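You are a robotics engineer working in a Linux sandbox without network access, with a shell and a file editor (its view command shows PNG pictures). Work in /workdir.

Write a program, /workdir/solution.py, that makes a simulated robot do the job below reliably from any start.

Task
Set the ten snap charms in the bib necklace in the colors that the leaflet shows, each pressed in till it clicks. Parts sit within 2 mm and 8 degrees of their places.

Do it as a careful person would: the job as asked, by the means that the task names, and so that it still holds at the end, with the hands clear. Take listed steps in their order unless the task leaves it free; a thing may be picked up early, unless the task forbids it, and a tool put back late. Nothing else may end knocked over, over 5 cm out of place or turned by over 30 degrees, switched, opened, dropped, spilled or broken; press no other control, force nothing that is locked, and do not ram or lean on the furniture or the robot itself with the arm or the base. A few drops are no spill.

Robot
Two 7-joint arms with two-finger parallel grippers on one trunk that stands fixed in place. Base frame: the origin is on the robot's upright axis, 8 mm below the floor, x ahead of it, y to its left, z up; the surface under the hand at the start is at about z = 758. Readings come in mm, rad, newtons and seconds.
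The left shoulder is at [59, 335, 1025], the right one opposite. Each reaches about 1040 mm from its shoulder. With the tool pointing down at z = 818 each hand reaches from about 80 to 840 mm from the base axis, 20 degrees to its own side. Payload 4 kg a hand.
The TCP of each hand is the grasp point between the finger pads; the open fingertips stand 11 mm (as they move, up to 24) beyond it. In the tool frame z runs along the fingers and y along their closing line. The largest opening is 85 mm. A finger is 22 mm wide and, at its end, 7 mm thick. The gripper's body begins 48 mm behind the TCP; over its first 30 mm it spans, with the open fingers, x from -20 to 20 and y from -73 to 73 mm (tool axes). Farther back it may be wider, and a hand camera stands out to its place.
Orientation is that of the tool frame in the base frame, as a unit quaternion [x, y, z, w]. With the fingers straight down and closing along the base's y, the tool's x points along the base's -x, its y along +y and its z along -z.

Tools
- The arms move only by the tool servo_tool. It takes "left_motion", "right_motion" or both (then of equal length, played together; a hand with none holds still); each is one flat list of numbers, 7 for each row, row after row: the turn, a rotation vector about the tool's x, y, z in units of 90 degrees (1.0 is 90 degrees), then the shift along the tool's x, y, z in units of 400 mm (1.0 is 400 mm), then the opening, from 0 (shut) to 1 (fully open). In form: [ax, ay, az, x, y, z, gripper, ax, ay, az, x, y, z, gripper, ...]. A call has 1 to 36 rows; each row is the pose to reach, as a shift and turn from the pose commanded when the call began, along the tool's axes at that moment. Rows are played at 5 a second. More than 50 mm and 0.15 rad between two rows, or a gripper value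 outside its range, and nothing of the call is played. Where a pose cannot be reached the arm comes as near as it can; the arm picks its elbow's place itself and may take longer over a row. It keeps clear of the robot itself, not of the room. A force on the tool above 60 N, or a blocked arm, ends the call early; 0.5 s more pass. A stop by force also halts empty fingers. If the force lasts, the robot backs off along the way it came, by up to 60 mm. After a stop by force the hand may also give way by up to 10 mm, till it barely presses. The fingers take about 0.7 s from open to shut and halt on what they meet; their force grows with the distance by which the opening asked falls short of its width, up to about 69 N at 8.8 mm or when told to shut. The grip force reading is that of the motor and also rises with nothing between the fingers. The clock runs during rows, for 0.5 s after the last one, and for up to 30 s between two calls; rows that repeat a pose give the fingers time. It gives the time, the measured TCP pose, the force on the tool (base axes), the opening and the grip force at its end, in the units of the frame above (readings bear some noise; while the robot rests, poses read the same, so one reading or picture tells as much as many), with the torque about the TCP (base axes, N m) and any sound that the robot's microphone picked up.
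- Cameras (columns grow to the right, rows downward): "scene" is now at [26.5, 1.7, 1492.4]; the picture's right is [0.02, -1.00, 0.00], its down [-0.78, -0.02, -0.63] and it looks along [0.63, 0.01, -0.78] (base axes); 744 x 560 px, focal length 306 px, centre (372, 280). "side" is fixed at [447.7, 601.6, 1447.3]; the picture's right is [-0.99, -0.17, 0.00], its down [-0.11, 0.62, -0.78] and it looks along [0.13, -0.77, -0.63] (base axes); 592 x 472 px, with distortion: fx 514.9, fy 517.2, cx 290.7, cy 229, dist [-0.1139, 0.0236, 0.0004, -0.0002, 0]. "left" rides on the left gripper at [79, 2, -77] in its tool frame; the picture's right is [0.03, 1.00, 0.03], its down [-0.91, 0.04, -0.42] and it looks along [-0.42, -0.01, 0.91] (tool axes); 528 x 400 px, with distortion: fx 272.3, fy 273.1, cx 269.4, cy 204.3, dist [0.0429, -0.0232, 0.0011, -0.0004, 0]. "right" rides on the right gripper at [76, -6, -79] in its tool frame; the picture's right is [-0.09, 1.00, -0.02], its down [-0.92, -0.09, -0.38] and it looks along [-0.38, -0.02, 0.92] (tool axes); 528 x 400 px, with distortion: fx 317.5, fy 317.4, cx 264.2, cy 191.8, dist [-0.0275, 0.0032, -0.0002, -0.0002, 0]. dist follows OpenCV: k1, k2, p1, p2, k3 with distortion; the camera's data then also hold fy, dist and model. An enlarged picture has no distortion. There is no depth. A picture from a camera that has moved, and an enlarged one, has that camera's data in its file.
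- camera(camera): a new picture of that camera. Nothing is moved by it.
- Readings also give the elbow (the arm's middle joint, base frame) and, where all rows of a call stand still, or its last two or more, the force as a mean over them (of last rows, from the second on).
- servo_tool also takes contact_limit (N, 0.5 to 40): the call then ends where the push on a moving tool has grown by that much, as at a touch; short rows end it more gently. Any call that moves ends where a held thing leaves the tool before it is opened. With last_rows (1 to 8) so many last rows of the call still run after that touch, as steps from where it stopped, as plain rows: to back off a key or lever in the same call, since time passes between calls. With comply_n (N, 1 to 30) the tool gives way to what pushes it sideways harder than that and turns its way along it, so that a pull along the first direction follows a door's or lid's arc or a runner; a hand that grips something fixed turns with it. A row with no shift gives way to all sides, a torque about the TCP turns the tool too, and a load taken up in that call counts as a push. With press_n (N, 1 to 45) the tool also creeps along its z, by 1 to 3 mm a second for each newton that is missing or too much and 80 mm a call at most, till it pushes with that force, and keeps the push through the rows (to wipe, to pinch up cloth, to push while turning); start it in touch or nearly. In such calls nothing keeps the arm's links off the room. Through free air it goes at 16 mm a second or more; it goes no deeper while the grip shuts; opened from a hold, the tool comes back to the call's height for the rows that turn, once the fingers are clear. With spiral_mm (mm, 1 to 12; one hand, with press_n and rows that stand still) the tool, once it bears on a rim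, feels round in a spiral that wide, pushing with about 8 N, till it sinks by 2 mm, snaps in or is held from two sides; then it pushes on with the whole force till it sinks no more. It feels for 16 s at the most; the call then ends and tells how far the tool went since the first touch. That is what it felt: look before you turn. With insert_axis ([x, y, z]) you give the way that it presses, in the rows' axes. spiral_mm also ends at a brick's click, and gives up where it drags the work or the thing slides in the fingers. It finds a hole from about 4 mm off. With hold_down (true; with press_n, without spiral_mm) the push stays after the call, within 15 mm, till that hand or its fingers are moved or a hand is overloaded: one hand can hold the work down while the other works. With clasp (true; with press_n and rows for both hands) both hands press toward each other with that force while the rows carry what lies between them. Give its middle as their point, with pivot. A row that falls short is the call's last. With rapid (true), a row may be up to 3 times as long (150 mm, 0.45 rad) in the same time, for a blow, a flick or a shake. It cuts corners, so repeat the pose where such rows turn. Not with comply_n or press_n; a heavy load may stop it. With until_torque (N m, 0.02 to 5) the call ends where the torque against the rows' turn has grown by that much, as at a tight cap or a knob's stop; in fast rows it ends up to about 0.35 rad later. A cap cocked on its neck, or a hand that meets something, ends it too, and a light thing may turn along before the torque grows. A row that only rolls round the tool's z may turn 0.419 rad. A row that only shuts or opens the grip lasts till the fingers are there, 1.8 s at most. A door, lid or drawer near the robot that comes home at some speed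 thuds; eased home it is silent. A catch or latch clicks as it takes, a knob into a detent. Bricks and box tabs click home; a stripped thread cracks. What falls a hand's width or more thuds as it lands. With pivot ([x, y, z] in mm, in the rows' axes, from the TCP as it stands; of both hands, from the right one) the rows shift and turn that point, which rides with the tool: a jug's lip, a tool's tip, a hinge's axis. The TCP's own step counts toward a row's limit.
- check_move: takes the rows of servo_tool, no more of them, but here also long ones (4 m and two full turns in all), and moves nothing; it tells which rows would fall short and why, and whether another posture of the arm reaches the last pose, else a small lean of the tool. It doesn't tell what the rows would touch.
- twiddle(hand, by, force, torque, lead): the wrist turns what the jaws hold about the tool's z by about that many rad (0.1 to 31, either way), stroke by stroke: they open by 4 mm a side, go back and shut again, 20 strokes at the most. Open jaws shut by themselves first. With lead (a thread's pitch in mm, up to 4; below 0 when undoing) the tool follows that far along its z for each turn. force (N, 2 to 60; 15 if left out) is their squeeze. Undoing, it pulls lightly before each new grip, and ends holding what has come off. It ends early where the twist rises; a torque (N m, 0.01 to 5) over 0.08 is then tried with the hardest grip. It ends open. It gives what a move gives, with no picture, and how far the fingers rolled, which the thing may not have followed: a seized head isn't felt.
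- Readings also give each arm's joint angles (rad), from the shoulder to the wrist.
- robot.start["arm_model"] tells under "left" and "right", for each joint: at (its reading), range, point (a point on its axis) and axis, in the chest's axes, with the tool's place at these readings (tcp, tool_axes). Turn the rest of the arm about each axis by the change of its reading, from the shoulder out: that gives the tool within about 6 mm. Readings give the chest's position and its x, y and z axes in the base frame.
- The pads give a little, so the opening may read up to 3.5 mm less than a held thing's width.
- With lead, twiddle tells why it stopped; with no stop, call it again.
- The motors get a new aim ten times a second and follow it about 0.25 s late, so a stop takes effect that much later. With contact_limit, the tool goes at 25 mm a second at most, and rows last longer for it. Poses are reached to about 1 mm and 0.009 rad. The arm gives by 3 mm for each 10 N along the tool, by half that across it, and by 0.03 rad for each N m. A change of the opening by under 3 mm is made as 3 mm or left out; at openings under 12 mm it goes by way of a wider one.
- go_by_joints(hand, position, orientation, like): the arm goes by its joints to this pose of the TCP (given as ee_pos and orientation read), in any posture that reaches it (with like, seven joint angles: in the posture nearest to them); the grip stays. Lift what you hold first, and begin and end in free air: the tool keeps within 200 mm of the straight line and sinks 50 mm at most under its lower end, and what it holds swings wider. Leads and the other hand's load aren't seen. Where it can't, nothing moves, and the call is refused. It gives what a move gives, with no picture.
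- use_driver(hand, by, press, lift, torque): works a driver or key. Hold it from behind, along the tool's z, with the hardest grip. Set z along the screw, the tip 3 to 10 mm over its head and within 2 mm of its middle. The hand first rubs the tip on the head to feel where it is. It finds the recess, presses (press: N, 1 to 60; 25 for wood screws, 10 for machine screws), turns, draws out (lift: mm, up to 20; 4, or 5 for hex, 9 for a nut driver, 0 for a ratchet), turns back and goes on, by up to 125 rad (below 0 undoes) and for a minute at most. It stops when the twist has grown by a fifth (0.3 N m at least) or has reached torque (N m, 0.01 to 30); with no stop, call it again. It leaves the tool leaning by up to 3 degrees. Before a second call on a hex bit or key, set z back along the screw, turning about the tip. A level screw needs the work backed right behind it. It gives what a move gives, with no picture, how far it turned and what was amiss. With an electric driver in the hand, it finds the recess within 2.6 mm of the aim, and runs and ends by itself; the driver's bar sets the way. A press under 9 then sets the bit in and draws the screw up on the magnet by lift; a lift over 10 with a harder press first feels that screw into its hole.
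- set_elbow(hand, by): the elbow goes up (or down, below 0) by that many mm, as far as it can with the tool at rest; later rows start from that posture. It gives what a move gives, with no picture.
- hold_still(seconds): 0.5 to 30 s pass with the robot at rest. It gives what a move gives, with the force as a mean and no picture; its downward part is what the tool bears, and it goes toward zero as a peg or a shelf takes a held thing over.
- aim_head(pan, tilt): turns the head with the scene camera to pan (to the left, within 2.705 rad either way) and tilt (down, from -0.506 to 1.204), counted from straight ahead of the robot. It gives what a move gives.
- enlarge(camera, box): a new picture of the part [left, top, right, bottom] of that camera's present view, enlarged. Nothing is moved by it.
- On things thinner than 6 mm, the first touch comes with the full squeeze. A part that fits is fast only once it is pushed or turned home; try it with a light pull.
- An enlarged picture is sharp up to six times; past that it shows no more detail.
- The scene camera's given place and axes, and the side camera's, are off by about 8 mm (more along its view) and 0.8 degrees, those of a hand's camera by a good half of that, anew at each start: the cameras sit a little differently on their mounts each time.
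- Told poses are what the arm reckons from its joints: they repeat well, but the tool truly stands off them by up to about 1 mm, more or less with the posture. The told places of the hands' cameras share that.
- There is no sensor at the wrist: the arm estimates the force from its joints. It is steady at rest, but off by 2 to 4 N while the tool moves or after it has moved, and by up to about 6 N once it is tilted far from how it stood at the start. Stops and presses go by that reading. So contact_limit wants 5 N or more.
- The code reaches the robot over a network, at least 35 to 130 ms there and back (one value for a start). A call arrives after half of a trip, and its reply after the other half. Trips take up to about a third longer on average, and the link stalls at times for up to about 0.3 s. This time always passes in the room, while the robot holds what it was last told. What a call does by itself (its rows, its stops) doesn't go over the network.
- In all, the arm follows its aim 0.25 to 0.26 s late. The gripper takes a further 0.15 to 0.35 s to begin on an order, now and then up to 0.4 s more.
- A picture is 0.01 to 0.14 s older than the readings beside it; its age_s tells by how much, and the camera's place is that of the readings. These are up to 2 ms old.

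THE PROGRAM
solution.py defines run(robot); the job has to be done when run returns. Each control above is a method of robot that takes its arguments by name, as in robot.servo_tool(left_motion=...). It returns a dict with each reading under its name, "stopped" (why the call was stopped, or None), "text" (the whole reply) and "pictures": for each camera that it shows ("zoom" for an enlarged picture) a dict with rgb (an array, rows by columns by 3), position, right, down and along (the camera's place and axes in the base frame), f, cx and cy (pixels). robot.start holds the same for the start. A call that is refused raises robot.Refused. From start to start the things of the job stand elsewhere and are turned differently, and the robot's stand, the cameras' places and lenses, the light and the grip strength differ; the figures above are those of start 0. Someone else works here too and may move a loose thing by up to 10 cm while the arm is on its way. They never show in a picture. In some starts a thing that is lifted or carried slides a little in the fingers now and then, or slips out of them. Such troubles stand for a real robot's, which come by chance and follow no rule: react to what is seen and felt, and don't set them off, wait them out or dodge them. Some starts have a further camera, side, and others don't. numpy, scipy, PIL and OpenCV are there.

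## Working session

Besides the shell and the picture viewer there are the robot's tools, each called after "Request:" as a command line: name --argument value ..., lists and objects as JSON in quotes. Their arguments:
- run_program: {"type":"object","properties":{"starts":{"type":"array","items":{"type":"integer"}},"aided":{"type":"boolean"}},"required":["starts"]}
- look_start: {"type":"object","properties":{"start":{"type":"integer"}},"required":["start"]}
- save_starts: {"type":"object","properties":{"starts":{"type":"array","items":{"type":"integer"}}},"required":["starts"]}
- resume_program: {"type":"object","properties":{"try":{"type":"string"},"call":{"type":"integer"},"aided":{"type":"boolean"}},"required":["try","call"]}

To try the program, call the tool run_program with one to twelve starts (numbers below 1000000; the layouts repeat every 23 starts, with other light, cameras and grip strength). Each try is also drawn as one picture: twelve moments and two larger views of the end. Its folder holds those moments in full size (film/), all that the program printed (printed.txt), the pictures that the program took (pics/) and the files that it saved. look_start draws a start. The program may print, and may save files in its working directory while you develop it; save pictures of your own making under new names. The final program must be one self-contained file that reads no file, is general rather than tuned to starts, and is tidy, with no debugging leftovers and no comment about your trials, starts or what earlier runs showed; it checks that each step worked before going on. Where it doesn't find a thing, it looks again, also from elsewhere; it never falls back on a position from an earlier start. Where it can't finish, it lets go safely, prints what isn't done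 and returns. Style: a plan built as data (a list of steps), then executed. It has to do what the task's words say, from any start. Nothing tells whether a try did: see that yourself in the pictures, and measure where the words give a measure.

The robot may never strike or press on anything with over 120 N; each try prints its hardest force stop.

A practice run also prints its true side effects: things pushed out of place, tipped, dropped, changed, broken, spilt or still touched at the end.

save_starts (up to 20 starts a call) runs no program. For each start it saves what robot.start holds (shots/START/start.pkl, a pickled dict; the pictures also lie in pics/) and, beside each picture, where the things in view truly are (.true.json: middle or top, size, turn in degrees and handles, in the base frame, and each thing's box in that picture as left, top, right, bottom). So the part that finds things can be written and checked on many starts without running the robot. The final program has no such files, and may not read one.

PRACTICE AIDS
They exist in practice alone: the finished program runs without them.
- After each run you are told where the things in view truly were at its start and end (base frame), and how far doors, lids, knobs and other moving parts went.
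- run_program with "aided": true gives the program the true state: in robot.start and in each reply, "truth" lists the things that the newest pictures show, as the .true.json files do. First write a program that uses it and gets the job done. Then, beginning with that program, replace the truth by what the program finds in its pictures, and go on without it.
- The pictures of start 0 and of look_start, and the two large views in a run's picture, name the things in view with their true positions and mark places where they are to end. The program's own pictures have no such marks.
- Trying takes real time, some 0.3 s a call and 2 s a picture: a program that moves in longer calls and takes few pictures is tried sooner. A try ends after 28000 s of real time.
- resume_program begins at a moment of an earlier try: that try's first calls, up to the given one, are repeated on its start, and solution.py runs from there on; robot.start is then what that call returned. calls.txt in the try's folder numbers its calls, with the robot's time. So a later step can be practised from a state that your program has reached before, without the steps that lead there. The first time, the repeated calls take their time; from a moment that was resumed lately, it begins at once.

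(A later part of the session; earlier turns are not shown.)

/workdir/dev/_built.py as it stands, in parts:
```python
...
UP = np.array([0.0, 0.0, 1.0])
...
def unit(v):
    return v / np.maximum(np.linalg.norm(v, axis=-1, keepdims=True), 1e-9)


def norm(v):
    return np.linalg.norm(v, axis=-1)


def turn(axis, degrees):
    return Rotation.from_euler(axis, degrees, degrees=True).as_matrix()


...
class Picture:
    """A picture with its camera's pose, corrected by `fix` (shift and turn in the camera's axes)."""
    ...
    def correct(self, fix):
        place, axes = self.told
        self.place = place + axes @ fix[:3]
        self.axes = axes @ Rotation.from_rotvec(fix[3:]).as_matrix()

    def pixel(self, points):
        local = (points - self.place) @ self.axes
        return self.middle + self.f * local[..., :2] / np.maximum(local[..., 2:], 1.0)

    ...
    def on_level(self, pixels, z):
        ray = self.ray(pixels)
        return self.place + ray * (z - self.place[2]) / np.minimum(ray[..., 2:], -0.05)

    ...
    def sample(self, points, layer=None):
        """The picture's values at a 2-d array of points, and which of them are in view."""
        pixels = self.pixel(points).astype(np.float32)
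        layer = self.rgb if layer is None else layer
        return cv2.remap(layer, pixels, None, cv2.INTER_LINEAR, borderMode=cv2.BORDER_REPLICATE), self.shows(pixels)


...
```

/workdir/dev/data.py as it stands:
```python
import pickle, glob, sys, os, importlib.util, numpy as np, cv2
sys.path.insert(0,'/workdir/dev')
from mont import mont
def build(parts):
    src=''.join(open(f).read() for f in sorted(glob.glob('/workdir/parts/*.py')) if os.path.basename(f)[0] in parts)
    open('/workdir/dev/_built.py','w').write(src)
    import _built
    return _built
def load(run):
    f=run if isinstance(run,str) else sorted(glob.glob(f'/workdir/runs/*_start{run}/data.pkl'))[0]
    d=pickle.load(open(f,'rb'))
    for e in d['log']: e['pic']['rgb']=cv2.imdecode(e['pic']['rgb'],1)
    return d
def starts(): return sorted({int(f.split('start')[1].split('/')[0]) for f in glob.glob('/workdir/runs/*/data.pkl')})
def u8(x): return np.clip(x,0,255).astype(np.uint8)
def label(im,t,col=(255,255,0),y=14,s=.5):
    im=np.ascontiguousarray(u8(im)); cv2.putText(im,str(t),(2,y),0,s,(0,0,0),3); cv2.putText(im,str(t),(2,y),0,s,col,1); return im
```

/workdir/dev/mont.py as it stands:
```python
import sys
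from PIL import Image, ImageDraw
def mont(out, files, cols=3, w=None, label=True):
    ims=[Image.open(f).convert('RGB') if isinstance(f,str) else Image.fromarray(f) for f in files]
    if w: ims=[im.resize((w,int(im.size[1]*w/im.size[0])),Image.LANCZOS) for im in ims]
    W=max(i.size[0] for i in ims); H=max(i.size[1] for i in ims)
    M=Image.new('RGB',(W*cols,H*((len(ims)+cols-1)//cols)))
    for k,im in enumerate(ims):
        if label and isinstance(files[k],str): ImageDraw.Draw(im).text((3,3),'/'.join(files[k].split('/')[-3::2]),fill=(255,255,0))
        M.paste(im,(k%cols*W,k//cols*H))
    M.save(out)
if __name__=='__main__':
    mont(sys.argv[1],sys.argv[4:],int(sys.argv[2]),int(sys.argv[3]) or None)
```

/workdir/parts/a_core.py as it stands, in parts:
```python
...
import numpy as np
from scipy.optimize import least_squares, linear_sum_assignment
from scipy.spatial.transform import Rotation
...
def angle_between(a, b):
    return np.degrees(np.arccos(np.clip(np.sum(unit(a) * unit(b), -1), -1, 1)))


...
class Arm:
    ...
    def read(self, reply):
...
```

View /workdir/view/a.png

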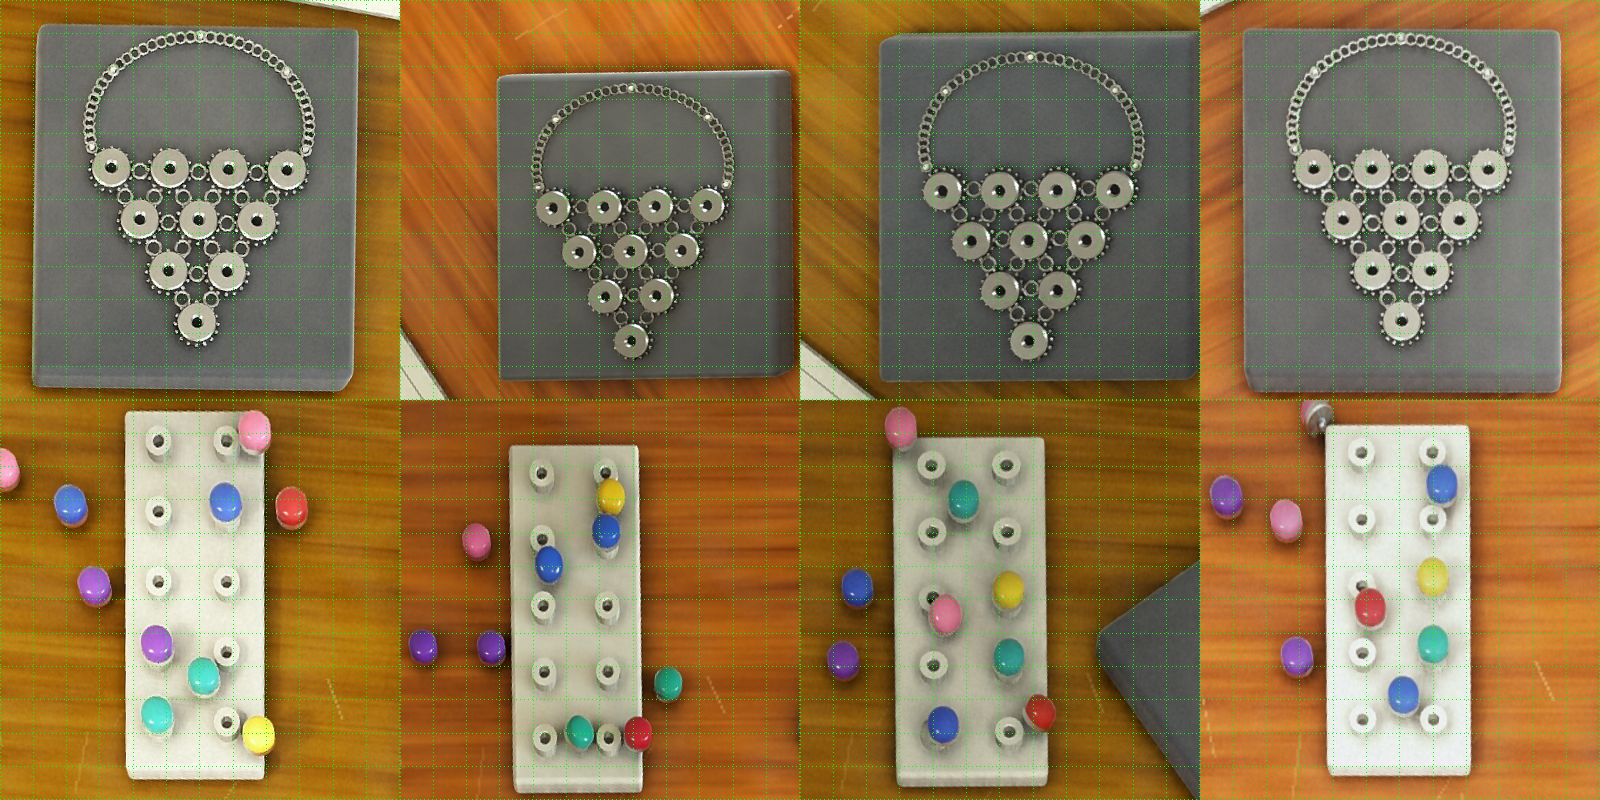

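```bash
cd /workdir && cat > parts/b_things.py <<'EOF'


# ---------------------------------------------------------------- the things of the job
# Sizes in mm, for a set of scale 1; the real scale is measured on the necklace.

ROWS = (4, 3, 2, 1)
LATTICE = 33.5 * np.array([[k - (count - 1) / 2, (count - 3) * math.sqrt(0.75), 0.0]
                           for count in ROWS for k in range(count)])
BOARD_HALF, BOARD_MIDDLE, BOARD_HEIGHT = np.array([91.8, 99.5]), np.array([0.0, 16.0]), 25.9
PLATE_HEIGHT, RING_HEIGHT, RING_RADIUS = 12.3, 18.0, 8.5

# Heights on a charm count from the middle of its cylindrical side, toward the dome.
CHARM_RADIUS, CHARM_HALF, STUD_LENGTH, STUD_RADIUS = 9.0, 5.35, 4.5, 2.7
CAP_PROFILE = np.array([[9.0, -1.35], [9.0, 5.05], [8.5, 5.95], [5.4, 7.65], [0.0, 8.25]])
CAP_MIDDLE = 2.7


def box_distance(local, half):
    beyond = np.abs(local[..., :2]) - half
    return norm(np.maximum(beyond, 0)) + np.minimum(beyond.max(-1), 0)


def prism_distance(beside, above):
    return np.hypot(np.maximum(beside, 0), np.maximum(above, 0)) + np.minimum(np.maximum(beside, above), 0)


@dataclass
class Board:
    """The necklace on its board; `centre` is the top of the middle socket, +y points to the chain."""
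    centre: np.ndarray
    yaw: float
    scale: float

    @property
    def sockets(self):
        return self.centre + self.scale * LATTICE @ turn('z', self.yaw).T

    @property
    def desk(self):
        return self.centre[2] - BOARD_HEIGHT * self.scale

    def beside(self, points):
        local = ((points - self.centre) @ turn('z', self.yaw))[..., :2]
        return box_distance(local - self.scale * BOARD_MIDDLE, self.scale * BOARD_HALF)

    def distance(self, points):
        return prism_distance(self.beside(points), points[..., 2] - self.centre[2])


@dataclass
class Holder:
    """The white plate with two rows of five rings; `centre` lies on the plate's top."""
    centre: np.ndarray
    yaw: float
    half: np.ndarray

    def beside(self, points):
        return box_distance((points - self.centre) @ turn('z', self.yaw), self.half)

    def distance(self, points):
        local = (points - self.centre) @ turn('z', self.yaw)
        pitch = 0.4 * self.half[0]
        along = local[..., 0] - pitch * np.clip(np.round(local[..., 0] / pitch), -2, 2)
        ring = np.hypot(along, np.abs(local[..., 1]) - self.half[1] / 2) - RING_RADIUS
        return np.minimum(prism_distance(box_distance(local, self.half), local[..., 2]),
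                          prism_distance(ring, local[..., 2] - (RING_HEIGHT - PLATE_HEIGHT)))


@dataclass
class Charm:
    """`axis` points from the stud to the dome; `trust` tells how well the pictures support it."""
    colour: str
    centre: np.ndarray
    axis: np.ndarray
    trust: float = 1.0
EOF
cat > parts/c_vision.py <<'EOF'


# ---------------------------------------------------------------- colours

TINTS = {'yellow': (0.20, 0.25), 'teal': (-0.27, 0.04), 'blue': (-0.22, -0.22), 'purple': (0.0, -0.23),
         'pink': (0.15, -0.07), 'red': (0.42, -0.025), 'wood': (0.33, 0.16), 'grey': (0.005, 0.01)}
COLOURS = list(TINTS)[:6]
FELT = np.array([0.985, 0.995, 1.02])


def blur(layer, sigma):
    return cv2.GaussianBlur(np.asarray(layer, np.float32), (0, 0), sigma)


def ramp(value, start, end):
    return np.clip((value - start) / (end - start), 0, 1).astype(np.float32)


def morph(mask, operation, width):
    kernel = cv2.getStructuringElement(cv2.MORPH_ELLIPSE, (int(width) | 1,) * 2)
    return cv2.morphologyEx(mask.astype(np.uint8), operation, kernel)


def shades(rgb):
    """Two measures of tint that don't depend on brightness, and the logarithm of the brightness."""
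    red, green, blue = np.moveaxis(np.asarray(rgb, np.float32) + 2, -1, 0)
    total = red + green + blue
    return np.stack([(red - (green + blue) / 2) / total, 0.866 * (green - blue) / total, np.log(total)], -1)


def tint_misfit(shade):
    """Squared distance from each of TINTS; a tint may be paler or deeper more readily than of another hue."""
    tints = np.array(list(TINTS.values()), np.float32)
    depth, way = norm(tints), unit(tints)
    deeper = (shade[..., :2] @ way.T - depth) / (0.025 + 0.17 * depth)
    aside = shade[..., 1::-1] @ (way * np.float32([1, -1])).T / (0.025 + 0.04 * depth)
    return deeper ** 2 + aside ** 2


def tint_shares(shade):
    misfit = tint_misfit(shade)
    odds = np.exp((misfit.min(-1, keepdims=True) - misfit) / 2)
    return dict(zip(TINTS, np.moveaxis(odds / odds.sum(-1, keepdims=True), -1, 0)))


def unlike_desk(shade, wood, reach):
    """By how many of its own spreads each pixel differs from the desk within about `reach` pixels."""
    small = np.ascontiguousarray(shade[2::4, 2::4])
    bare = likely = norm(small[..., :2] - wood) < 0.4 * norm(wood)
    if bare.mean() < 0.1:
        return norm(shade[..., :2] - wood) / 0.02
    for _ in range(4):
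        usual = ((blur(small * bare[..., None], reach / 4) + 0.02 * small[bare].mean(0))
                 / (blur(bare, reach / 4)[..., None] + 0.02))
        spread = np.cov((small - usual)[bare].T) + np.diag([0.006, 0.006, 0.15]) ** 2
        whiten = np.linalg.cholesky(np.linalg.inv(spread)).astype(np.float32)
        bare = likely & (norm((small - usual) @ whiten) < 2.5)
    return norm((shade - cv2.resize(usual, shade.shape[1::-1])) @ whiten)


def grid(centre, half, step):
    """Points on the level of `centre`: columns run along x, rows along y."""
    x, y = np.meshgrid(*(np.arange(-(h // step), h // step + 1) * step for h in np.broadcast_to(half, 2)))
    return centre + np.stack([x, y, 0 * x], -1)


def typical(picture, points, chosen):
    values, seen = picture.sample(points, blur(picture.rgb, 1.5))
    return np.median(values[seen & chosen], axis=0)


def white_balance(picture, board):
    """Gains that give the board's felt its own, nearly neutral grey."""
    points = grid(board.centre, 130, 3)
    from_sockets = norm(points[..., None, :] - board.sockets).min(-1)
    felt = typical(picture, points, (board.beside(points) < -12) & (from_sockets > 22)) / FELT
    return felt.mean() / felt


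def desk_tint(pictures, centre, half):
    samples = [picture.sample(grid(centre, half, 5)) for picture in pictures]
    tints = shades(np.concatenate([values[seen] for values, seen in samples]))[:, :2]
    return np.median(tints[norm(tints) >= min(0.12, norm(tints).max())], axis=0)


# ---------------------------------------------------------------- fitting outlines

class Evidence:
    """A layer that is +1 on a thing and -1 beside it; sums it inside many outlines at once."""

    def __init__(self, layer):
        self.sums = (np.cumsum(layer, axis=1) - layer / 2).astype(np.float32)

    def inside(self, outlines):
        ahead = np.roll(outlines, -1, axis=1)
        middle, rise = ((outlines + ahead) / 2).astype(np.float32), (ahead - outlines)[..., 1]
        sense = np.sign(np.sum(middle[..., 0] * rise, 1))
        return sense * np.sum(rise * cv2.remap(self.sums, middle, None, cv2.INTER_LINEAR,
                                               borderMode=cv2.BORDER_REPLICATE), 1)


def climb(score, starts, steps, rounds):
    """Hill-climbs from each start; gives the ends and their scores, best first."""
    now = np.array(starts, float)
    moves = np.vstack([np.zeros(len(steps)), np.diag(steps), -np.diag(steps)])
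    size, every = np.ones(len(now)), np.arange(len(now))
    for _ in range(rounds):
        tries = now[:, None] + size[:, None, None] * moves
        values = score(tries.reshape(-1, len(steps))).reshape(len(now), -1)
        gains = np.maximum(values - values[:, :1], 0)
        blend = now + size[:, None] * (gains / np.maximum(gains.max(1, keepdims=True), 1e-12)) @ moves
        tries, values = np.concatenate([tries, blend[:, None]], 1), np.column_stack([values, score(blend)])
        best = values.argmax(1)
        now, size = tries[every, best], np.where(best == 0, size / 2, size)
    order = np.argsort(-values.max(1))
    return now[order], values.max(1)[order]


# ---------------------------------------------------------------- the board and the holder

def find_board(picture, centre, half, scale):
    """The grey rectangle with the necklace's figure on it, to about a centimetre; None if there is none."""
    points = grid(centre, half, 3)
    rgb, seen = picture.sample(points, blur(picture.rgb, 0.7))
    grey = np.clip(rgb.mean(-1), 0, 255)
    felt = (seen & (norm(shades(rgb)[..., :2]) < 0.14) & (grey < 0.75 * np.percentile(grey, 99))
            & (grey < 1.25 * morph(grey, cv2.MORPH_OPEN, 9))).astype(np.float32)
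    patch = grid(np.zeros(3), 180, 3) / scale
    edge = box_distance(patch[..., :2] - BOARD_MIDDLE, BOARD_HALF)
    chain = np.where(patch[..., 1] > 35, np.abs(norm((patch[..., :2] - [0, 53]) / [63, 53]) - 1) * 58, 99)
    metal = np.minimum(norm(patch[..., None, :] - LATTICE).min(-1) - 12, chain - 4)
    parts = ((edge < -4) & (metal > 5), 1.0), (metal < 0, -0.5), ((edge > 8) & (edge < 25), -0.5)
    figure = sum(weight * part / part.sum() for part, weight in parts).astype(np.float32)
    best, found = 0.35, None
    for yaw in range(0, 360, 3):
        spin = cv2.getRotationMatrix2D((len(figure) // 2,) * 2, -yaw, 1)
        match = cv2.filter2D(felt, -1, cv2.warpAffine(figure, spin, figure.shape), borderType=cv2.BORDER_CONSTANT)
        _, value, _, (column, row) = cv2.minMaxLoc(match)
        if value > best:
            best, found = value, Board(points[row, column], float(yaw), scale)
    return found


def spot_sockets(picture, board, half=110):
    """Middles of the empty sockets in view (bright discs with a dark hole), on the board's level."""
    step = 0.4
    points = grid(board.centre, half, step)
    grey, seen = picture.sample(points, np.log(blur(picture.rgb.min(-1), 0.6) + 25))
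    radius = norm(grid(np.zeros(3), 12.8 * board.scale, step)) / board.scale
    disc = np.interp(radius, [2.4, 4.0, 10.0, 11.4], [-1.0, 1.0, 1.0, -0.2]).astype(np.float32)
    match = np.nan_to_num(cv2.matchTemplate(grey, disc, cv2.TM_CCOEFF_NORMED, mask=np.float32(radius < 12.8)),
                          posinf=0, neginf=0)
    match = np.pad(match, len(disc) // 2) * morph(seen, cv2.MORPH_ERODE, len(disc) - 4)
    peaks = (match > 0.55) & (match == cv2.dilate(match, np.ones(disc.shape, np.uint8)))
    found = []
    for row, column in np.argwhere(peaks):
        lines = match[row, column - 1:column + 2], match[row - 1:row + 2, column]
        shift = [(after - before) / (2 * (2 * top - before - after) + 1e-9) for before, top, after in lines]
        if min(line.min() for line in lines) > 0:
            found.append(points[row, column] + step * np.append(shift, 0))
    return np.reshape(found, (-1, 3))


def name_sockets(spots, board, empty, within):
    """{socket number: spot} for the shift of the board, up to `within`, that explains most spots."""
    gaps = spots[:, None] - board.sockets[empty]
    named = {}
    for shift in sorted(gaps[norm(gaps) < within], key=norm):
        pairs = {empty[k]: spots[i] for i, k in np.argwhere(norm(gaps - shift) < 12)}
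        if len(pairs) > len(named):
            named = pairs
    return named


def settle_board(board, named):
    """The board, shifted and turned onto the named sockets."""
    def moved(x):
        return Board(board.centre + [x[0], x[1], 0], board.yaw + x[2], board.scale)

    def misses(x):
        return np.append((moved(x).sockets[list(named)] - list(named.values())).ravel(), 0.05 * x[2])

    return moved(least_squares(misses, np.zeros(3), loss='soft_l1', f_scale=0.4).x)


def calibrate(sightings, board, doubt, board_known):
    """From (picture, points or socket numbers, pixels): the camera's error on its mount, and the board.

    `doubt` is the likely size of that error. Each picture's place may also be off by a little of its own.
    """
    def placed(x):
        return board if board_known else Board(board.centre + x[6:9], board.yaw + x[9], board.scale + x[10] / 100)

    def misses(x):
        sockets, rows = placed(x).sockets, []
        for (picture, numbers, pixels), own in zip(sightings, x[11:].reshape(-1, 3)):
            picture.correct(x[:6] * doubt)
            points = sockets[numbers] + 0.4 * own
            rows.append((picture.on_level(pixels, points[0, 2]) - points)[:, :2].ravel() / 0.15)
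        return np.concatenate(rows + [x[:6], x[6:11] / 100, x[11:]])

    fit = least_squares(misses, np.zeros(11 + 3 * len(sightings)))
    fit = least_squares(misses, fit.x, loss='soft_l1', f_scale=2)
    return fit.x[:6] * doubt, placed(fit.x), float(np.sqrt(np.mean(fit.fun ** 2)))


def find_holder(picture, centre, half, board):
    """The white plate that the charms came on; None if there is none."""
    shade = shades(blur(picture.rgb, 0.7))
    felt = shades(typical(picture, grid(board.centre, 130, 5), board.beside(grid(board.centre, 130, 5)) < 0))
    white = ramp(norm(shade[..., :2] - TINTS['grey']), 0.16, 0.06) * (shade[..., 2] > felt[2])
    points = grid(np.append(centre[:2], board.desk + PLATE_HEIGHT), half, 1)
    top, seen = picture.sample(points, white)
    plate = np.minimum(top, picture.sample(points - PLATE_HEIGHT * UP, white)[0]) * seen * (board.beside(points) > 0)
    evidence = Evidence(2 * plate - 0.8)
    corners = np.array([[1, 1], [-1, 1], [-1, -1], [1, -1], [1, 1]])
    rim = np.concatenate([np.linspace(a, b, 40, endpoint=False) for a, b in zip(corners, corners[1:])])

    def score(x):
        flat = (rim[:, 0] * x[:, 3:4] + 1j * rim[:, 1] * x[:, 4:5]) * np.exp(1j * np.radians(x[:, 2:3]))
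        return evidence.inside(x[:, None, :2] + np.stack([flat.real, flat.imag], -1))

    solid = morph(morph(plate > 0.5, cv2.MORPH_CLOSE, 9), cv2.MORPH_OPEN, 9)
    best, found = 0.5, None
    for outline in cv2.findContours(solid, cv2.RETR_EXTERNAL, cv2.CHAIN_APPROX_SIMPLE)[0]:
        middle, sides, yaw = cv2.minAreaRect(outline)
        if 150 < max(sides) < 270 and 60 < min(sides) < 140:
            start = [*middle, yaw + 90 * (sides[1] > sides[0]), max(sides) / 2, min(sides) / 2]
            (x,), (value,) = climb(score, [start], [2, 2, 2, 2, 2], 40)
            if value / (4 * x[3] * x[4]) > best and 1.7 < x[3] / x[4] < 3.1:
                best, found = value / (4 * x[3] * x[4]), Holder(points[0, 0] + [x[0], x[1], 0], x[2], x[3:])
    return found
EOF
cat > dev/t_board.py <<'EOF'
import sys,time; sys.path.insert(0,'/workdir/dev')
from data import *
S=build('abc')
np.set_printoptions(precision=1,suppress=True,linewidth=200)
ALL=list(range(10))
HAND=np.array([4,4,10,.008,.008,.008]); HEAD=np.array([8,8,25,.014,.014,.014])
out={}
for s in starts():
    d=load(s); E=lambda tag:[e for e in d['log'] if e['tag']==tag]
    T={}
    for t in d['truth']: T.setdefault(t['name'],t)
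    tb=T['necklace board']; th=T['charm holder']
    t0=time.time()
    wide=S.Picture(E('wide')[0]['pic'],np.zeros(6))
    b=S.find_board(wide,np.array([650,-50,776.]),(300,520),1.0)
    c=b.centre+S.turn('z',b.yaw)@[0,16,0]
    print(s,'coarse',(c-tb['centre'])[:2],(b.yaw-tb['yaw']+180)%360-180,end=' ')
    sights=[]; b0=b
    for e in E('calib'):
        p=S.Picture(e['pic'],np.zeros(6)); sp=S.spot_sockets(p,b,130); n=S.name_sockets(sp,b,ALL,120)
        print(f'{len(n)}/{len(sp)}',end=' ')
        if len(n)>=8:
            sights.append((p,list(n),p.pixel(np.array(list(n.values()))))); b=S.settle_board(b,n)
    if s in (0,7):
        b=S.Board(np.array([*tb['centre'][:2],tb['foot_top_z'][1]])-S.turn('z',tb['yaw'])@[0,16,0],tb['yaw'],tb['size'][1]/199); fix=None
    else:
        fix,b,rms=S.calibrate(sights,b,HAND,False)
        c=b.centre+S.turn('z',b.yaw)@[0,16*b.scale,0]
        print('fix',fix*[1,1,1,57,57,57],'rms %.2f'%rms,'err',c-[*tb['centre'][:2],tb['foot_top_z'][1]],'desk %.1f yaw %.1f s %.3f'%(b.desk-tb['foot_top_z'][0],(b.yaw-tb['yaw']+180)%360-180,b.scale/(tb['size'][0]+tb['size'][1])*382.6),end=' ')
    p=S.Picture(E('board')[0]['pic'],np.zeros(6)); sp=S.spot_sockets(p,b); n=S.name_sockets(sp,b,ALL,60)
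    hfix,_,rms=S.calibrate([(p,list(n),p.pixel(np.array(list(n.values()))))],b,HEAD,True)
    p.correct(hfix); g=S.white_balance(p,b)
    hp=S.Picture(E('holder')[0]['pic'],hfix,g)
    h=S.find_holder(hp,np.array([650,50,0.]),(280,400),b)
    print('\n      head',len(n),hfix*[1,1,1,57,57,57],'%.2f'%rms,'holder',h and ((h.centre-th['centre'])[:2],round((h.yaw-th['yaw'])%180-90,1),2*h.half-th['size'][1::-1]),'%.1fs'%(time.time()-t0))
    o=dict(board=b.__dict__,hfix=hfix,hg=g,fix=fix,holder=h.__dict__)
    ps=[S.Picture(e['pic'],np.zeros(6) if fix is None else fix) for e in E('calib')]
    if fix is not None:
        o['g']=S.white_balance(ps[0],b); o['wood']=S.desk_tint([S.Picture(e['pic'],fix,o['g']) for e in E('calib')],b.centre-[0,0,26],200)
    out[s]=o
pickle.dump(out,open('dev/cal.pkl','wb'))
EOF
python3 dev/t_board.py | sed 's/array//g; s/np.float64//g'
```

```text
0 coarse [-1.9  8. ] -1.0 10/10 10/10 10/10 8/8 7/7 8/8 
      head 10 [ 3.5 -6.  -1.3 -0.1  0.3  0.2] 0.23 holder (([4.2, 1.7]), (-0.4), ([-0.2,  0.2])) 1.4s
1 coarse [3.9 0.7] 0.0 10/10 10/10 10/10 10/10 10/10 10/10 fix [-1.   2.2 -2.7  0.  -0.   0.1] rms 0.44 err [ 1.2  0.1 -2.7] desk -1.5 yaw -0.7 s 0.989 
      head 10 [-1.5 -0.5 13.3 -0.3  0.3 -0.1] 0.22 holder (([ 2.5, -0.8]), (-0.1), ([-1.8, -0.5])) 1.4s
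2 coarse [-21.5  20.4] -1.0 10/10 9/9 10/10 6/6 9/9 7/7 fix [-0.7 -4.   1.1  0.2 -0.2 -0.9] rms 0.94 err [ 0.2 -1.6 -0.3] desk -0.1 yaw 0.8 s 0.992 
      head 10 [  8.4  -8.4 -24.    0.1   0.7  -0.2] 0.38 holder (([-0.4, -1.1]), (0.2), ([-3.2,  0.5])) 1.3s
3 coarse [-2.1  5. ] 0.0 9/9 10/10 10/10 9/9 10/10 10/10 fix [ 2.5 -1.2  0.1  0.4  0.1 -0. ] rms 0.44 err [ 1.1 -0.7 -2. ] desk -1.8 yaw -0.6 s 0.987 
      head 10 [ 0.3 -2.9  5.8 -0.5  0.3 -0.2] 0.24 holder (([ 1.8, -0.3]), (0.3), ([-2.5, -1.1])) 1.4s
4 coarse [-2.4 16.9] 0.0 10/10 10/10 10/10 10/10 10/10 10/10 fix [ -4.1  -3.  -10.7   0.1  -0.1   0.2] rms 0.44 err [0.  0.2 0.2] desk 0.3 yaw -0.2 s 0.992 
      head 10 [ 2.7 -8.   2.3 -0.   0.8  0.2] 0.37 holder (([1.4, 0.2]), (-0.2), ([-3.2,  0.5])) 1.3s
5 coarse [18. -4.] 1.0 10/10 10/10 10/10 10/10 10/10 10/10 fix [-0.6  3.9 -2.7 -0.1  0.1 -0. ] rms 0.47 err [ 0.3  1.  -1.8] desk -1.2 yaw 0.2 s 0.992 
      head 10 [-1.1  3.  -3.7 -0.5 -0.   0.3] 0.26 holder (([-1. ,  0.6]), (-0.2), ([-1.8, -0.4])) 1.3s
6 coarse [ -0.1 -13.3] -1.0 10/10 10/10 10/10 7/7 9/9 10/10 fix [ 0.6 -0.8 -0.1 -0.   0.2 -0.3] rms 0.46 err [ 1.   0.5 -1.2] desk -1.3 yaw 0.6 s 0.990 
      head 10 [-9.   1.7  3.  -0.1 -0.3  0. ] 0.28 holder (([-0.3, -0.2]), (0.4), ([-3.6,  0.3])) 1.3s
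7 coarse [-0.3 -5.3] -1.0 9/9 9/9 10/10 2/2 5/5 5/5 
      head 10 [-2.3  1.1  5.3  0.1 -0.2 -0.4] 0.19 holder (([2.1, 2.4]), (-0.2), ([-0.7,  0.3])) 1.3s
8 coarse [ 16.1 -10.7] 0.0 10/10 10/10 9/9 9/9 10/10 10/10 fix [-1.6 -1.3  0.2  0.  -0.   0.4] rms 0.48 err [-1.5  0.  -1.7] desk -1.4 yaw 0.4 s 0.989 
      head 10 [-3.8 -2.   8.3 -0.5 -0.4  0.6] 0.34 holder (([-0.4,  0.4]), (-0.1), ([-3.3, -0.3])) 1.3s
9 coarse [-0.1 -0.7] 1.0 10/10 10/10 10/10 10/10 10/10 10/10 fix [ 0.9 -3.3  6.1  0.3  0.3  0.1] rms 0.40 err [ 0.5 -0.4 -1.8] desk -1.4 yaw -0.3 s 0.992 
      head 10 [-6.5 -4.  12.3 -0.5  0.4  0.2] 0.31 holder (([ 0.8, -0.4]), (-0.2), ([-1.9,  0.9])) 1.3s
10 coarse [-7.1 -9.3] 0.0 10/10 10/10 10/10 10/10 10/10 10/10 fix [-0.2  6.  11.7  0.1 -0.3  0.1] rms 0.50 err [ 0.8  0.2 -1.5] desk -1.2 yaw -0.7 s 0.993 
      head 10 [ -5.6   6.1 -15.1   0.5  -0.3  -0.1] 0.35 holder (([2.1, 0.3]), (-0.6), ([-3. ,  0.6])) 1.3s
11 coarse [-14.1  14.3] -1.0 10/10 10/10 10/10 8/8 10/10 10/10 fix [ 1.6  1.2  3.5  0.  -0.3  0. ] rms 0.36 err [ 1.1  0.  -2.3] desk -2.3 yaw -0.0 s 0.992 
      head 10 [  7.8 -11.5   3.3   0.4  -0.    0. ] 0.34 holder (([1.8, 0. ]), (0.4), ([-1.2, -0.8])) 1.3s
12 coarse [2.  1.2] 0.0 10/10 10/10 10/10 10/10 10/10 10/10 fix [-2.5  3.6  0.6 -0.   0.   0.2] rms 0.45 err [-0.6 -0.8 -1.5] desk -2.0 yaw -0.4 s 0.989 
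      head 10 [-0.2  3.5  4.6  0.2  0.  -0.7] 0.26 holder (([ 0.5, -0.2]), (-0.2), ([-3.3, -1. ])) 1.4s
13 coarse [  8.9 -11.7] -1.0 10/10 10/10 10/10 8/8 10/10 10/10 fix [ 1.6  0.6  8.4  0.1 -0.2  0.1] rms 0.39 err [ 1.2  0.1 -2.2] desk -2.0 yaw -0.0 s 0.994 
      head 10 [-2.7  2.2  8.6 -0.3 -0.4 -0.5] 0.24 holder (([ 1.3, -0.2]), (-0.1), ([-1.5,  0.5])) 1.4s
```

```bash
cd /workdir && sed -i 's/^LATTICE = 33.5/LATTICE = 33.2/' parts/b_things.py && python3 - <<'EOF'
s=open('/workdir/parts/c_vision.py').read()
s=s.replace("""    points = grid(board.centre, half, step)
    grey, seen""","""    points = grid(board.holes.mean(0), half, step)
    grey, seen""")
s=s.replace("board.sockets[empty]","board.holes[empty]").replace("moved(x).sockets[list(named)]","moved(x).holes[list(named)]").replace("sockets, rows = placed(x).sockets, []","holes, rows = placed(x).holes, []").replace("points = sockets[numbers] + 0.4","points = holes[numbers] + 0.4")
open('/workdir/parts/c_vision.py','w').write(s)
s=open('/workdir/parts/b_things.py').read()
s=s.replace("""    @property
    def desk(self):""","""    @property
    def holes(self):
        \"\"\"Where the sockets appear to be in pictures: just under their chamfers.\"\"\"
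        return self.sockets - 1.5 * UP

    @property
    def desk(self):""")
open('/workdir/parts/b_things.py','w').write(s)
EOF
cat > parts/d_charms.py <<'EOF'


# ---------------------------------------------------------------- the charms

def colour_layers(picture, wood, pixels_per_mm):
    """For each charm colour, how surely each pixel has that colour and isn't desk."""
    shade = shades(blur(picture.rgb, max(0.7, 0.2 * pixels_per_mm)))
    foreign = ramp(unlike_desk(shade, wood, 30 * pixels_per_mm), 2.5, 5)
    shares = tint_shares(shade)
    return {colour: shares[colour] * foreign for colour in COLOURS}, shade


def cap_outlines(picture, middles, axes, scale):
    """Outlines, in pixels, of the coloured caps with these middles and axes."""
    view = unit(picture.place - middles)
    facing = np.sum(view * axes, -1, keepdims=True)
    front = unit(view - facing * axes + 1e-6 * picture.axes[:, 0])
    cos, sin = np.cos(np.linspace(-1, 1, 25) * math.pi / 2), np.sin(np.linspace(-1, 1, 25) * math.pi / 2)
    foot = np.column_stack([CHARM_RADIUS * cos, CHARM_RADIUS * sin, 0 * cos + CAP_PROFILE[0, 1]])
    outward = np.stack([-facing * cos, 0 * facing - sin], -1)
    normal = np.stack([norm(outward), cos * np.sqrt(np.maximum(1 - facing ** 2, 0))], -1)
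    rings = CAP_PROFILE[1:][(normal @ CAP_PROFILE[1:].T).argmax(-1)]
    dome = np.concatenate([unit(outward) * rings[..., :1], rings[..., 1:]], -1)
    local = np.concatenate([np.broadcast_to(foot, dome.shape), dome], 1) - CAP_MIDDLE * UP
    corners = picture.pixel(middles[:, None] + scale * local @ np.stack([front, np.cross(axes, front), axes], 1))
    edges = np.roll(corners, -1, 1) - corners
    return np.stack([corners + edges * k / 3 for k in range(3)], 2).reshape(len(middles), -1, 2)


class Sight:
    """A close picture of a charm, as evidence of where its coloured cap is."""

    def __init__(self, picture, near, colour, wood, scale):
        self.picture, self.scale = picture, scale
        depth = (near - picture.place) @ picture.axes[:, 2]
        self.per_mm = picture.f / depth * math.sqrt(norm(near - picture.place) / depth)
        layers, self.shade = colour_layers(picture, wood, self.per_mm)
        self.believe(layers[colour])

    def believe(self, layer):
        self.layer = layer
        self.evidence = Evidence((2 * layer - 1) / self.per_mm ** 2)

    def score(self, middles, axes):
        return self.evidence.inside(cap_outlines(self.picture, middles, axes, self.scale))

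    def depth_inside(self, middle, axis):
        """For each pixel, how many mm it lies inside the cap's outline (below 0: outside)."""
        mask = np.zeros(self.layer.shape, np.uint8)
        outline = cap_outlines(self.picture, middle[None], axis[None], self.scale)
        cv2.fillPoly(mask, np.round(outline).astype(np.int32), 1)
        inner, outer = (np.minimum(cv2.distanceTransform(part, cv2.DIST_L2, 3), 999) for part in (mask, 1 - mask))
        return (inner - outer) / self.per_mm

    def learn(self, middle, axis):
        """Tells cap from surroundings anew, by the shades that each has in this very picture."""
        depth = self.depth_inside(middle, axis)
        cap, around = (depth > 0.3) & (blur(self.layer, self.per_mm) > 0.25), (depth < -0.7) & (depth > -6)
        if cap.sum() < 15 * self.per_mm ** 2 or not around.any():
            return
        cells = (100, 100, 12)
        index = np.clip((self.shade - [-0.6, -0.6, 3.5]) / [0.015, 0.012, 0.3], 0, np.array(cells) - 1).astype(int)
        index = np.ravel_multi_index(np.moveaxis(index, -1, 0), cells)
        counts = [np.bincount(index[part], minlength=math.prod(cells)).reshape(cells) / part.sum()
                  for part in (cap, around)]
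        on, off = (gaussian_filter(count, 0.8) + gaussian_filter(count, (3, 3, 1.5)) for count in counts)
        self.believe((on / (on + off + 1e-6)).astype(np.float32).ravel()[index])

    def agreement(self, middle, axis):
        """The overlap of outline and colour, and their union, in square mm."""
        depth = self.depth_inside(middle, axis)
        union = (depth > 0).sum() + self.layer[(depth <= 0) & (depth > -4)].sum()
        return np.array([self.layer[depth > 0].sum(), union]) / self.per_mm ** 2


def fit_charm(sights, near, colour, scale):
    """The pose of the charm near the given place that best explains all the sights."""
    def score(x):
        return sum(sight.score(x[:, :3], unit(x[:, 3:])) for sight in sights)

    places = np.concatenate([grid(near + rise * UP, 16, 2) for rise in range(-14, 16, 2)])
    votes = sum(np.sqrt(sight.picture.sample(places, blur(sight.layer, 4 * sight.per_mm))[0]) for sight in sights)
    middle = places.reshape(-1, 3)[(votes - norm(places - near) / 100).argmax()]
    axes = [UP, -UP] + [turn('z', yaw) @ turn('y', tilt) @ UP for tilt in (31, 80, 125) for yaw in range(0, 360, 40)]
    poses, _ = climb(score, [np.append(middle, axis) for axis in axes], [1.5] * 3 + [0.15] * 3, 12)
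    for _ in range(2):
        poses[:, 3:] = unit(poses[:, 3:])
        for sight in sights:
            sight.learn(poses[0, :3], poses[0, 3:])
        poses, _ = climb(score, poses[:8], [0.5] * 3 + [0.1] * 3, 20)
    middle, axis = poses[0, :3], unit(poses[0, 3:])
    overlap, union = sum(sight.agreement(middle, axis) for sight in sights)
    return Charm(colour, middle - scale * CAP_MIDDLE * axis, axis, overlap / max(union, 1))
EOF
sed -i 's/^from scipy.optimize/from scipy.ndimage import gaussian_filter\nfrom scipy.optimize/' parts/a_core.py
python3 dev/t_board.py | sed 's/array//g; s/np.float64//g' | grep -o 'err.*' | tr '\n' ';'
cat > dev/t_fit.py <<'EOF'
import sys,time; sys.path.insert(0,'/workdir/dev')
from data import *
S=build('abcd')
np.set_printoptions(precision=1,suppress=True,linewidth=200)
cal=pickle.load(open('dev/cal.pkl','rb'))
bad=[];errs=[]
for s in [int(a) for a in sys.argv[1:]] or starts():
    o=cal[s]
    if o['fix'] is None: continue
    d=load(s); L=[e for e in d['log'] if e['tag']=='charm']; sc=o['board']['scale']; t0=time.time(); row=[]
    for k in sorted({e['k'] for e in L}):
        es=[e for e in L if e['k']==k]; t=es[0]['t']; c=np.array(t['centre'],float)
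        ps=[S.Picture(e['pic'],o['fix'],o['g']) for e in es]
        ls=[S.colour_layers(p,o['wood'],6)[0] for p in ps]
        col=max(S.COLOURS,key=lambda n:sum(l[n][150:250,214:314].sum() for l in ls))
        near=c+[2,-2,5]
        si=[S.Sight(p,near,col,o['wood'],sc) for p in ps]; l0=[x.layer for x in si]
        ch=S.fit_charm(si,near,col,sc)
        err=ch.centre-2.25*sc*ch.axis-c; tilt=S.angle_between(ch.axis,S.UP)
        row.append([*err,tilt-t['tilt'],ch.trust])
        if abs(tilt-t['tilt'])>5 or ch.trust<.85 or S.norm(err)>3:
            print('   ',s,k,col,t['tilt'],'tilt %.0f trust %.2f'%(tilt,ch.trust),err)
            ims=[]
            for x,l in zip(si,l0):
                ol=S.cap_outlines(x.picture,(ch.centre+sc*2.7*ch.axis)[None],ch.axis[None],sc)
                im=u8(x.picture.rgb); cv2.polylines(im,np.round(ol).astype(np.int32),True,(0,255,0),1)
                ims+=[im[100:300,164:364],u8(np.stack([l,x.layer,x.layer],-1)*255)[100:300,164:364]]
            bad.append(label(np.hstack(ims),f'{s} {k}'))
    row=np.array(row); print(s,len(row),'mean',np.median(row[:,:4],0),'sd',row[:,:4].std(0),'trust %.2f'%np.median(row[:,4]),'%.0fs'%(time.time()-t0))
if bad: mont('/workdir/view/a.png',bad[:20],2,900)
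EOF
python3 dev/t_fit.py
```

```text
err [ 1.3  0.1 -1.2] desk -0.3 yaw -0.7 s 0.998 ;err [ 0.2 -1.7  1.1] desk 1.1 yaw 0.7 s 0.999 ;err [ 1.3 -0.8 -0.5] desk -0.6 yaw -0.6 s 0.996 ;err [-0.1  0.1  1.6] desk 1.5 yaw -0.2 s 1.001 ;err [ 0.4  1.  -0.4] desk 0.0 yaw 0.2 s 1.001 ;err [1.1 0.5 0.2] desk -0.1 yaw 0.6 s 1.000 ;err [-1.7  0.  -0.3] desk -0.2 yaw 0.4 s 0.998 ;err [ 0.6 -0.4 -0.3] desk -0.1 yaw -0.3 s 1.001 ;err [ 0.9  0.2 -0. ] desk 0.0 yaw -0.7 s 1.002 ;err [ 1.2  0.  -0.8] desk -1.0 yaw -0.0 s 1.001 ;err [-0.4 -0.8  0. ] desk -0.8 yaw -0.4 s 0.998 ;err [ 1.3  0.1 -0.8] desk -0.8 yaw -0.0 s 1.004 ;    1 0 blue 0 tilt 6 trust 0.86 [ 0.3 -0.6 -4.2]
    1 1 pink 0 tilt 43 trust 0.89 [ 1.5  1.9 -2. ]
    1 2 pink 0 tilt 7 trust 0.89 [ 0.  -0.3 -3.4]
    1 3 blue 0 tilt 6 trust 0.93 [-0.6  0.1 -2.8]
    1 4 teal 0 tilt 8 trust 0.85 [ 0.4  0.1 -3.6]
    1 5 yellow 0 tilt 5 trust 0.88 [ 0.6 -0.3 -3.6]
    1 6 teal 0 tilt 2 trust 0.84 [ 0.7 -0.2 -4.7]
    1 7 purple 0 tilt 8 trust 0.94 [-0.1 -0.2 -3.4]
    1 8 purple 0 tilt 8 trust 0.86 [-0.  -0.2 -4.2]
    1 9 red 0 tilt 7 trust 0.92 [ 0.4  0.3 -3.2]
1 10 mean [ 0.3 -0.2 -3.5  6.5] sd [ 0.5  0.7  0.7 11.2] trust 0.88 7s
    2 0 purple 0 tilt 6 trust 0.92 [ 1.3 -0.4 -2.9]
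    2 1 blue 0 tilt 9 trust 0.87 [ 0.4 -1.1 -2.6]
    2 2 blue 31 tilt 45 trust 0.90 [ 3.   0.5 -3. ]
    2 3 purple 0 tilt 6 trust 0.93 [ 1.3 -0.6 -3.1]
    2 4 teal 31 tilt 41 trust 0.86 [ 0.8  1.  -3.2]
    2 5 red 0 tilt 9 trust 0.87 [ 1.3 -0.9 -3.6]
    2 6 teal 0 tilt 12 trust 0.89 [ 0.4 -0.4 -2.8]
    2 7 pink 0 tilt 7 trust 0.91 [ 1.4 -0.2 -2.7]
    2 8 red 180 tilt 177 trust 0.71 [ 2.5 -0.3  2.1]
    2 9 yellow 31 tilt 45 trust 0.88 [ 2.9 -0.3 -2.6]
2 10 mean [ 1.3 -0.4 -2.9  8.9] sd [0.9 0.6 1.6 4.6] trust 0.89 7s
    3 0 teal 0 tilt 17 trust 0.85 [-0.8 -0.1 -2.7]
    3 1 purple 0 tilt 7 trust 0.93 [-0. -0. -3.]
    3 2 purple 0 tilt 10 trust 0.92 [-0.9  0.4 -2.7]
    3 3 teal 0 tilt 14 trust 0.86 [-0.8  0.  -3.5]
    3 4 blue 0 tilt 13 trust 0.87 [-0.9  0.3 -2.3]
    3 5 red 0 tilt 12 trust 0.87 [-0.8 -0.1 -2.4]
    3 6 blue 0 tilt 6 trust 0.87 [-0.   0.3 -2.7]
    3 7 pink 0 tilt 45 trust 0.87 [ 0.6  3.  -1.9]
    3 8 pink 90 tilt 100 trust 0.87 [ 2.8 -2.1  1.2]
    3 9 yellow 0 tilt 8 trust 0.88 [-0.8  0.4 -2.8]
3 10 mean [-0.8  0.2 -2.7 11.2] sd [ 1.1  1.2  1.2 10.6] trust 0.87 7s
    4 0 blue 0 tilt 11 trust 0.89 [ 0.5  0.5 -0.9]
    4 1 pink 31 tilt 4 trust 0.88 [ 0.3  0.7 -1.2]
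    4 2 pink 0 tilt 6 trust 0.91 [0.4 0.8 0. ]
    4 4 teal 0 tilt 15 trust 0.85 [ 0.  -0.  -0.8]
    4 5 yellow 0 tilt 10 trust 0.89 [-0.1 -0.2 -0.3]
    4 6 teal 0 tilt 11 trust 0.86 [ 0.2  0.2 -0.4]
    4 9 red 31 tilt 36 trust 0.87 [-0.5  2.  -0.8]
4 10 mean [ 0.4  0.6 -0.5  5.5] sd [ 0.4  0.6  0.3 10.8] trust 0.89 7s
    5 0 purple 0 tilt 10 trust 0.86 [-1.   0.4 -2.9]
    5 1 teal 0 tilt 13 trust 0.84 [-1.4 -0.5 -3.1]
    5 2 teal 0 tilt 7 trust 0.88 [-1.   0.8 -3.4]
    5 5 red 0 tilt 12 trust 0.87 [-1.7 -0.  -3. ]
    5 7 blue 0 tilt 11 trust 0.90 [-1.5  0.6 -3.1]
    5 8 blue 0 tilt 7 trust 0.93 [-1.6  0.6 -2.3]
    5 9 yellow 0 tilt 7 trust 0.86 [-0.8  0.5 -2.8]
5 10 mean [-1.1  0.5 -2.8  7.2] sd [0.4 0.4 0.3 3.4] trust 0.89 7s
    6 0 teal 0 tilt 15 trust 0.85 [-0.9  0.6 -3.2]
    6 1 purple 0 tilt 8 trust 0.94 [ 0.3  0.3 -3.3]
    6 2 purple 0 tilt 5 trust 0.95 [-0.2  0.6 -3.1]
    6 3 teal 0 tilt 15 trust 0.84 [-1.   0.5 -3.1]
    6 4 blue 0 tilt 12 trust 0.90 [-0.1  0.5 -3.8]
    6 5 red 0 tilt 2 trust 0.94 [ 0.3  0.2 -4.1]
    6 6 blue 0 tilt 6 trust 0.93 [ 0.3  0.6 -3.2]
    6 7 pink 0 tilt 3 trust 0.95 [ 0.4  0.2 -3.4]
    6 8 pink 0 tilt 8 trust 0.91 [ 0.1  0.6 -3.5]
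    6 9 yellow 0 tilt 8 trust 0.77 [-0.7  0.1 -4. ]
6 10 mean [ 0.   0.5 -3.4  7.9] sd [0.5 0.2 0.3 4.4] trust 0.92 7s
    8 0 blue 0 tilt 11 trust 0.90 [-1.6  0.3 -2. ]
    8 1 teal 0 tilt 11 trust 0.88 [-1.  -0.4 -2.4]
    8 2 teal 0 tilt 15 trust 0.86 [-1.2  0.9 -2.2]
    8 3 blue 0 tilt 40 trust 0.90 [ 0.9  3.3 -1.6]
    8 4 pink 31 tilt 41 trust 0.90 [-1.1  2.4 -1.5]
    8 5 red 0 tilt 16 trust 0.88 [-1.2  0.9 -1.8]
    8 6 pink 31 tilt 38 trust 0.91 [-1.8  1.2 -1.4]
    8 7 purple 0 tilt 36 trust 0.92 [ 0.5  2.  -1.8]
    8 8 purple 0 tilt 37 trust 0.91 [ 0.7  2.  -1.7]
    8 9 yellow 0 tilt 109 trust 0.61 [0.6 5.6 3.3]
8 10 mean [-1.   1.6 -1.7 15.7] sd [ 1.   1.6  1.6 29.2] trust 0.90 7s
    9 0 purple 0 tilt 8 trust 0.90 [-1.  -1.  -2.6]
    9 1 blue 0 tilt 9 trust 0.87 [-0.7 -0.8 -2.4]
    9 2 blue 0 tilt 10 trust 0.87 [-0.6 -0.9 -2.4]
    9 3 purple 0 tilt 7 trust 0.93 [-0.7 -0.4 -2.3]
    9 4 teal 0 tilt 13 trust 0.84 [-0.2 -1.1 -2.7]
    9 5 red 0 tilt 10 trust 0.86 [-0.2 -0.7 -2.2]
    9 6 teal 90 tilt 104 trust 0.84 [-1.2  2.2  1.5]
    9 7 pink 0 tilt 7 trust 0.92 [-0.4 -0.6 -2.4]
    9 8 pink 90 tilt 97 trust 0.71 [-2.3 -1.8  0.4]
    9 9 yellow 0 tilt 10 trust 0.87 [-0.4 -0.9 -2.5]
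9 10 mean [-0.6 -0.8 -2.4  9.5] sd [0.6 1.  1.4 2.3] trust 0.87 7s
    10 0 purple 0 tilt 5 trust 0.91 [-1.   0.3 -1.6]
    10 1 teal 31 tilt 49 trust 0.88 [-0.1 -2.4 -1. ]
    10 2 teal 0 tilt 20 trust 0.85 [-1.1  0.3 -2.4]
    10 3 purple 0 tilt 8 trust 0.87 [-0.9  0.4 -1.9]
    10 4 pink 0 tilt 47 trust 0.86 [ 2.1  2.8 -0.3]
    10 5 red 0 tilt 17 trust 0.84 [-0.6  1.2 -1.7]
    10 6 pink 0 tilt 6 trust 0.88 [-0.5 -0.1 -2.5]
    10 7 blue 0 tilt 8 trust 0.91 [-0.4  0.5 -1.3]
    10 8 blue 0 tilt 9 trust 0.91 [-1.1  0.1 -1.5]
10 10 mean [-0.5  0.3 -1.6  8.7] sd [ 0.9  1.2  0.7 12.2] trust 0.88 7s
    11 0 purple 0 tilt 9 trust 0.89 [ 0.3  0.2 -3.1]
    11 1 teal 0 tilt 8 trust 0.92 [ 0.3  0.1 -4.1]
    11 2 teal 0 tilt 14 trust 0.85 [-0.3  0.6 -2.9]
    11 3 purple 0 tilt 11 trust 0.87 [ 0.5 -0.  -2.8]
    11 4 pink 0 tilt 7 trust 0.80 [-0.1  0.2 -2.1]
    11 5 red 31 tilt 4 trust 0.79 [ 0.2  0.2 -3.5]
    11 6 pink 0 tilt 2 trust 0.82 [ 1.   0.4 -2.7]
    11 7 blue 31 tilt 42 trust 0.88 [-1.7  0.6 -2.4]
    11 8 blue 0 tilt 11 trust 0.88 [ 0.2  0.6 -2.9]
    11 9 yellow 0 tilt 7 trust 0.93 [ 0.7  0.5 -4.3]
11 10 mean [ 0.3  0.3 -2.9  8.8] sd [ 0.7  0.2  0.7 11.1] trust 0.87 7s
    12 0 purple 0 tilt 7 trust 0.94 [-1.  -0.9 -2.2]
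    12 1 blue 0 tilt 10 trust 0.88 [-0.8 -0.4 -3.6]
    12 2 blue 0 tilt 11 trust 0.91 [-1.1 -0.1 -2.7]
    12 3 purple 0 tilt 7 trust 0.94 [-1.4 -0.1 -2.5]
    12 4 teal 0 tilt 14 trust 0.87 [-1.1 -0.5 -3.6]
    12 5 red 0 tilt 8 trust 0.86 [-1.4 -0.5 -2.2]
    12 6 teal 0 tilt 16 trust 0.86 [-2.  -0.5 -3.3]
    12 7 red 180 tilt 169 trust 0.53 [-1.  -2.1 -2.2]
    12 8 pink 0 tilt 8 trust 0.93 [-1.7 -0.2 -2.7]
    12 9 yellow 0 tilt 9 trust 0.88 [-1.4 -0.2 -3.4]
12 10 mean [-1.2 -0.4 -2.7  8.7] sd [0.3 0.6 0.5 6.9] trust 0.88 6s
    13 0 pink 0 tilt 9 trust 0.88 [ 0.3 -0.9 -1.5]
    13 1 blue 31 tilt 40 trust 0.91 [-1.7  0.5 -1.5]
    13 3 pink 180 tilt 170 trust 0.42 [-4.   3.7  8.3]
    13 4 teal 0 tilt 16 trust 0.85 [-0.1 -0.8 -2.8]
    13 5 yellow 0 tilt 9 trust 0.87 [ 0.  -0.8 -2.1]
    13 6 teal 0 tilt 10 trust 0.87 [ 0.2 -1.  -1.8]
    13 7 purple 0 tilt 5 trust 0.91 [ 0.6 -0.3 -1.7]
    13 8 purple 0 tilt 6 trust 0.94 [ 0.8 -1.3 -2.3]
    13 9 red 0 tilt 10 trust 0.90 [ 0.7 -1.1 -2.5]
13 10 mean [ 0.1 -0.9 -1.9  8.7] sd [1.4 1.4 3.1 6.2] trust 0.89 6s
```

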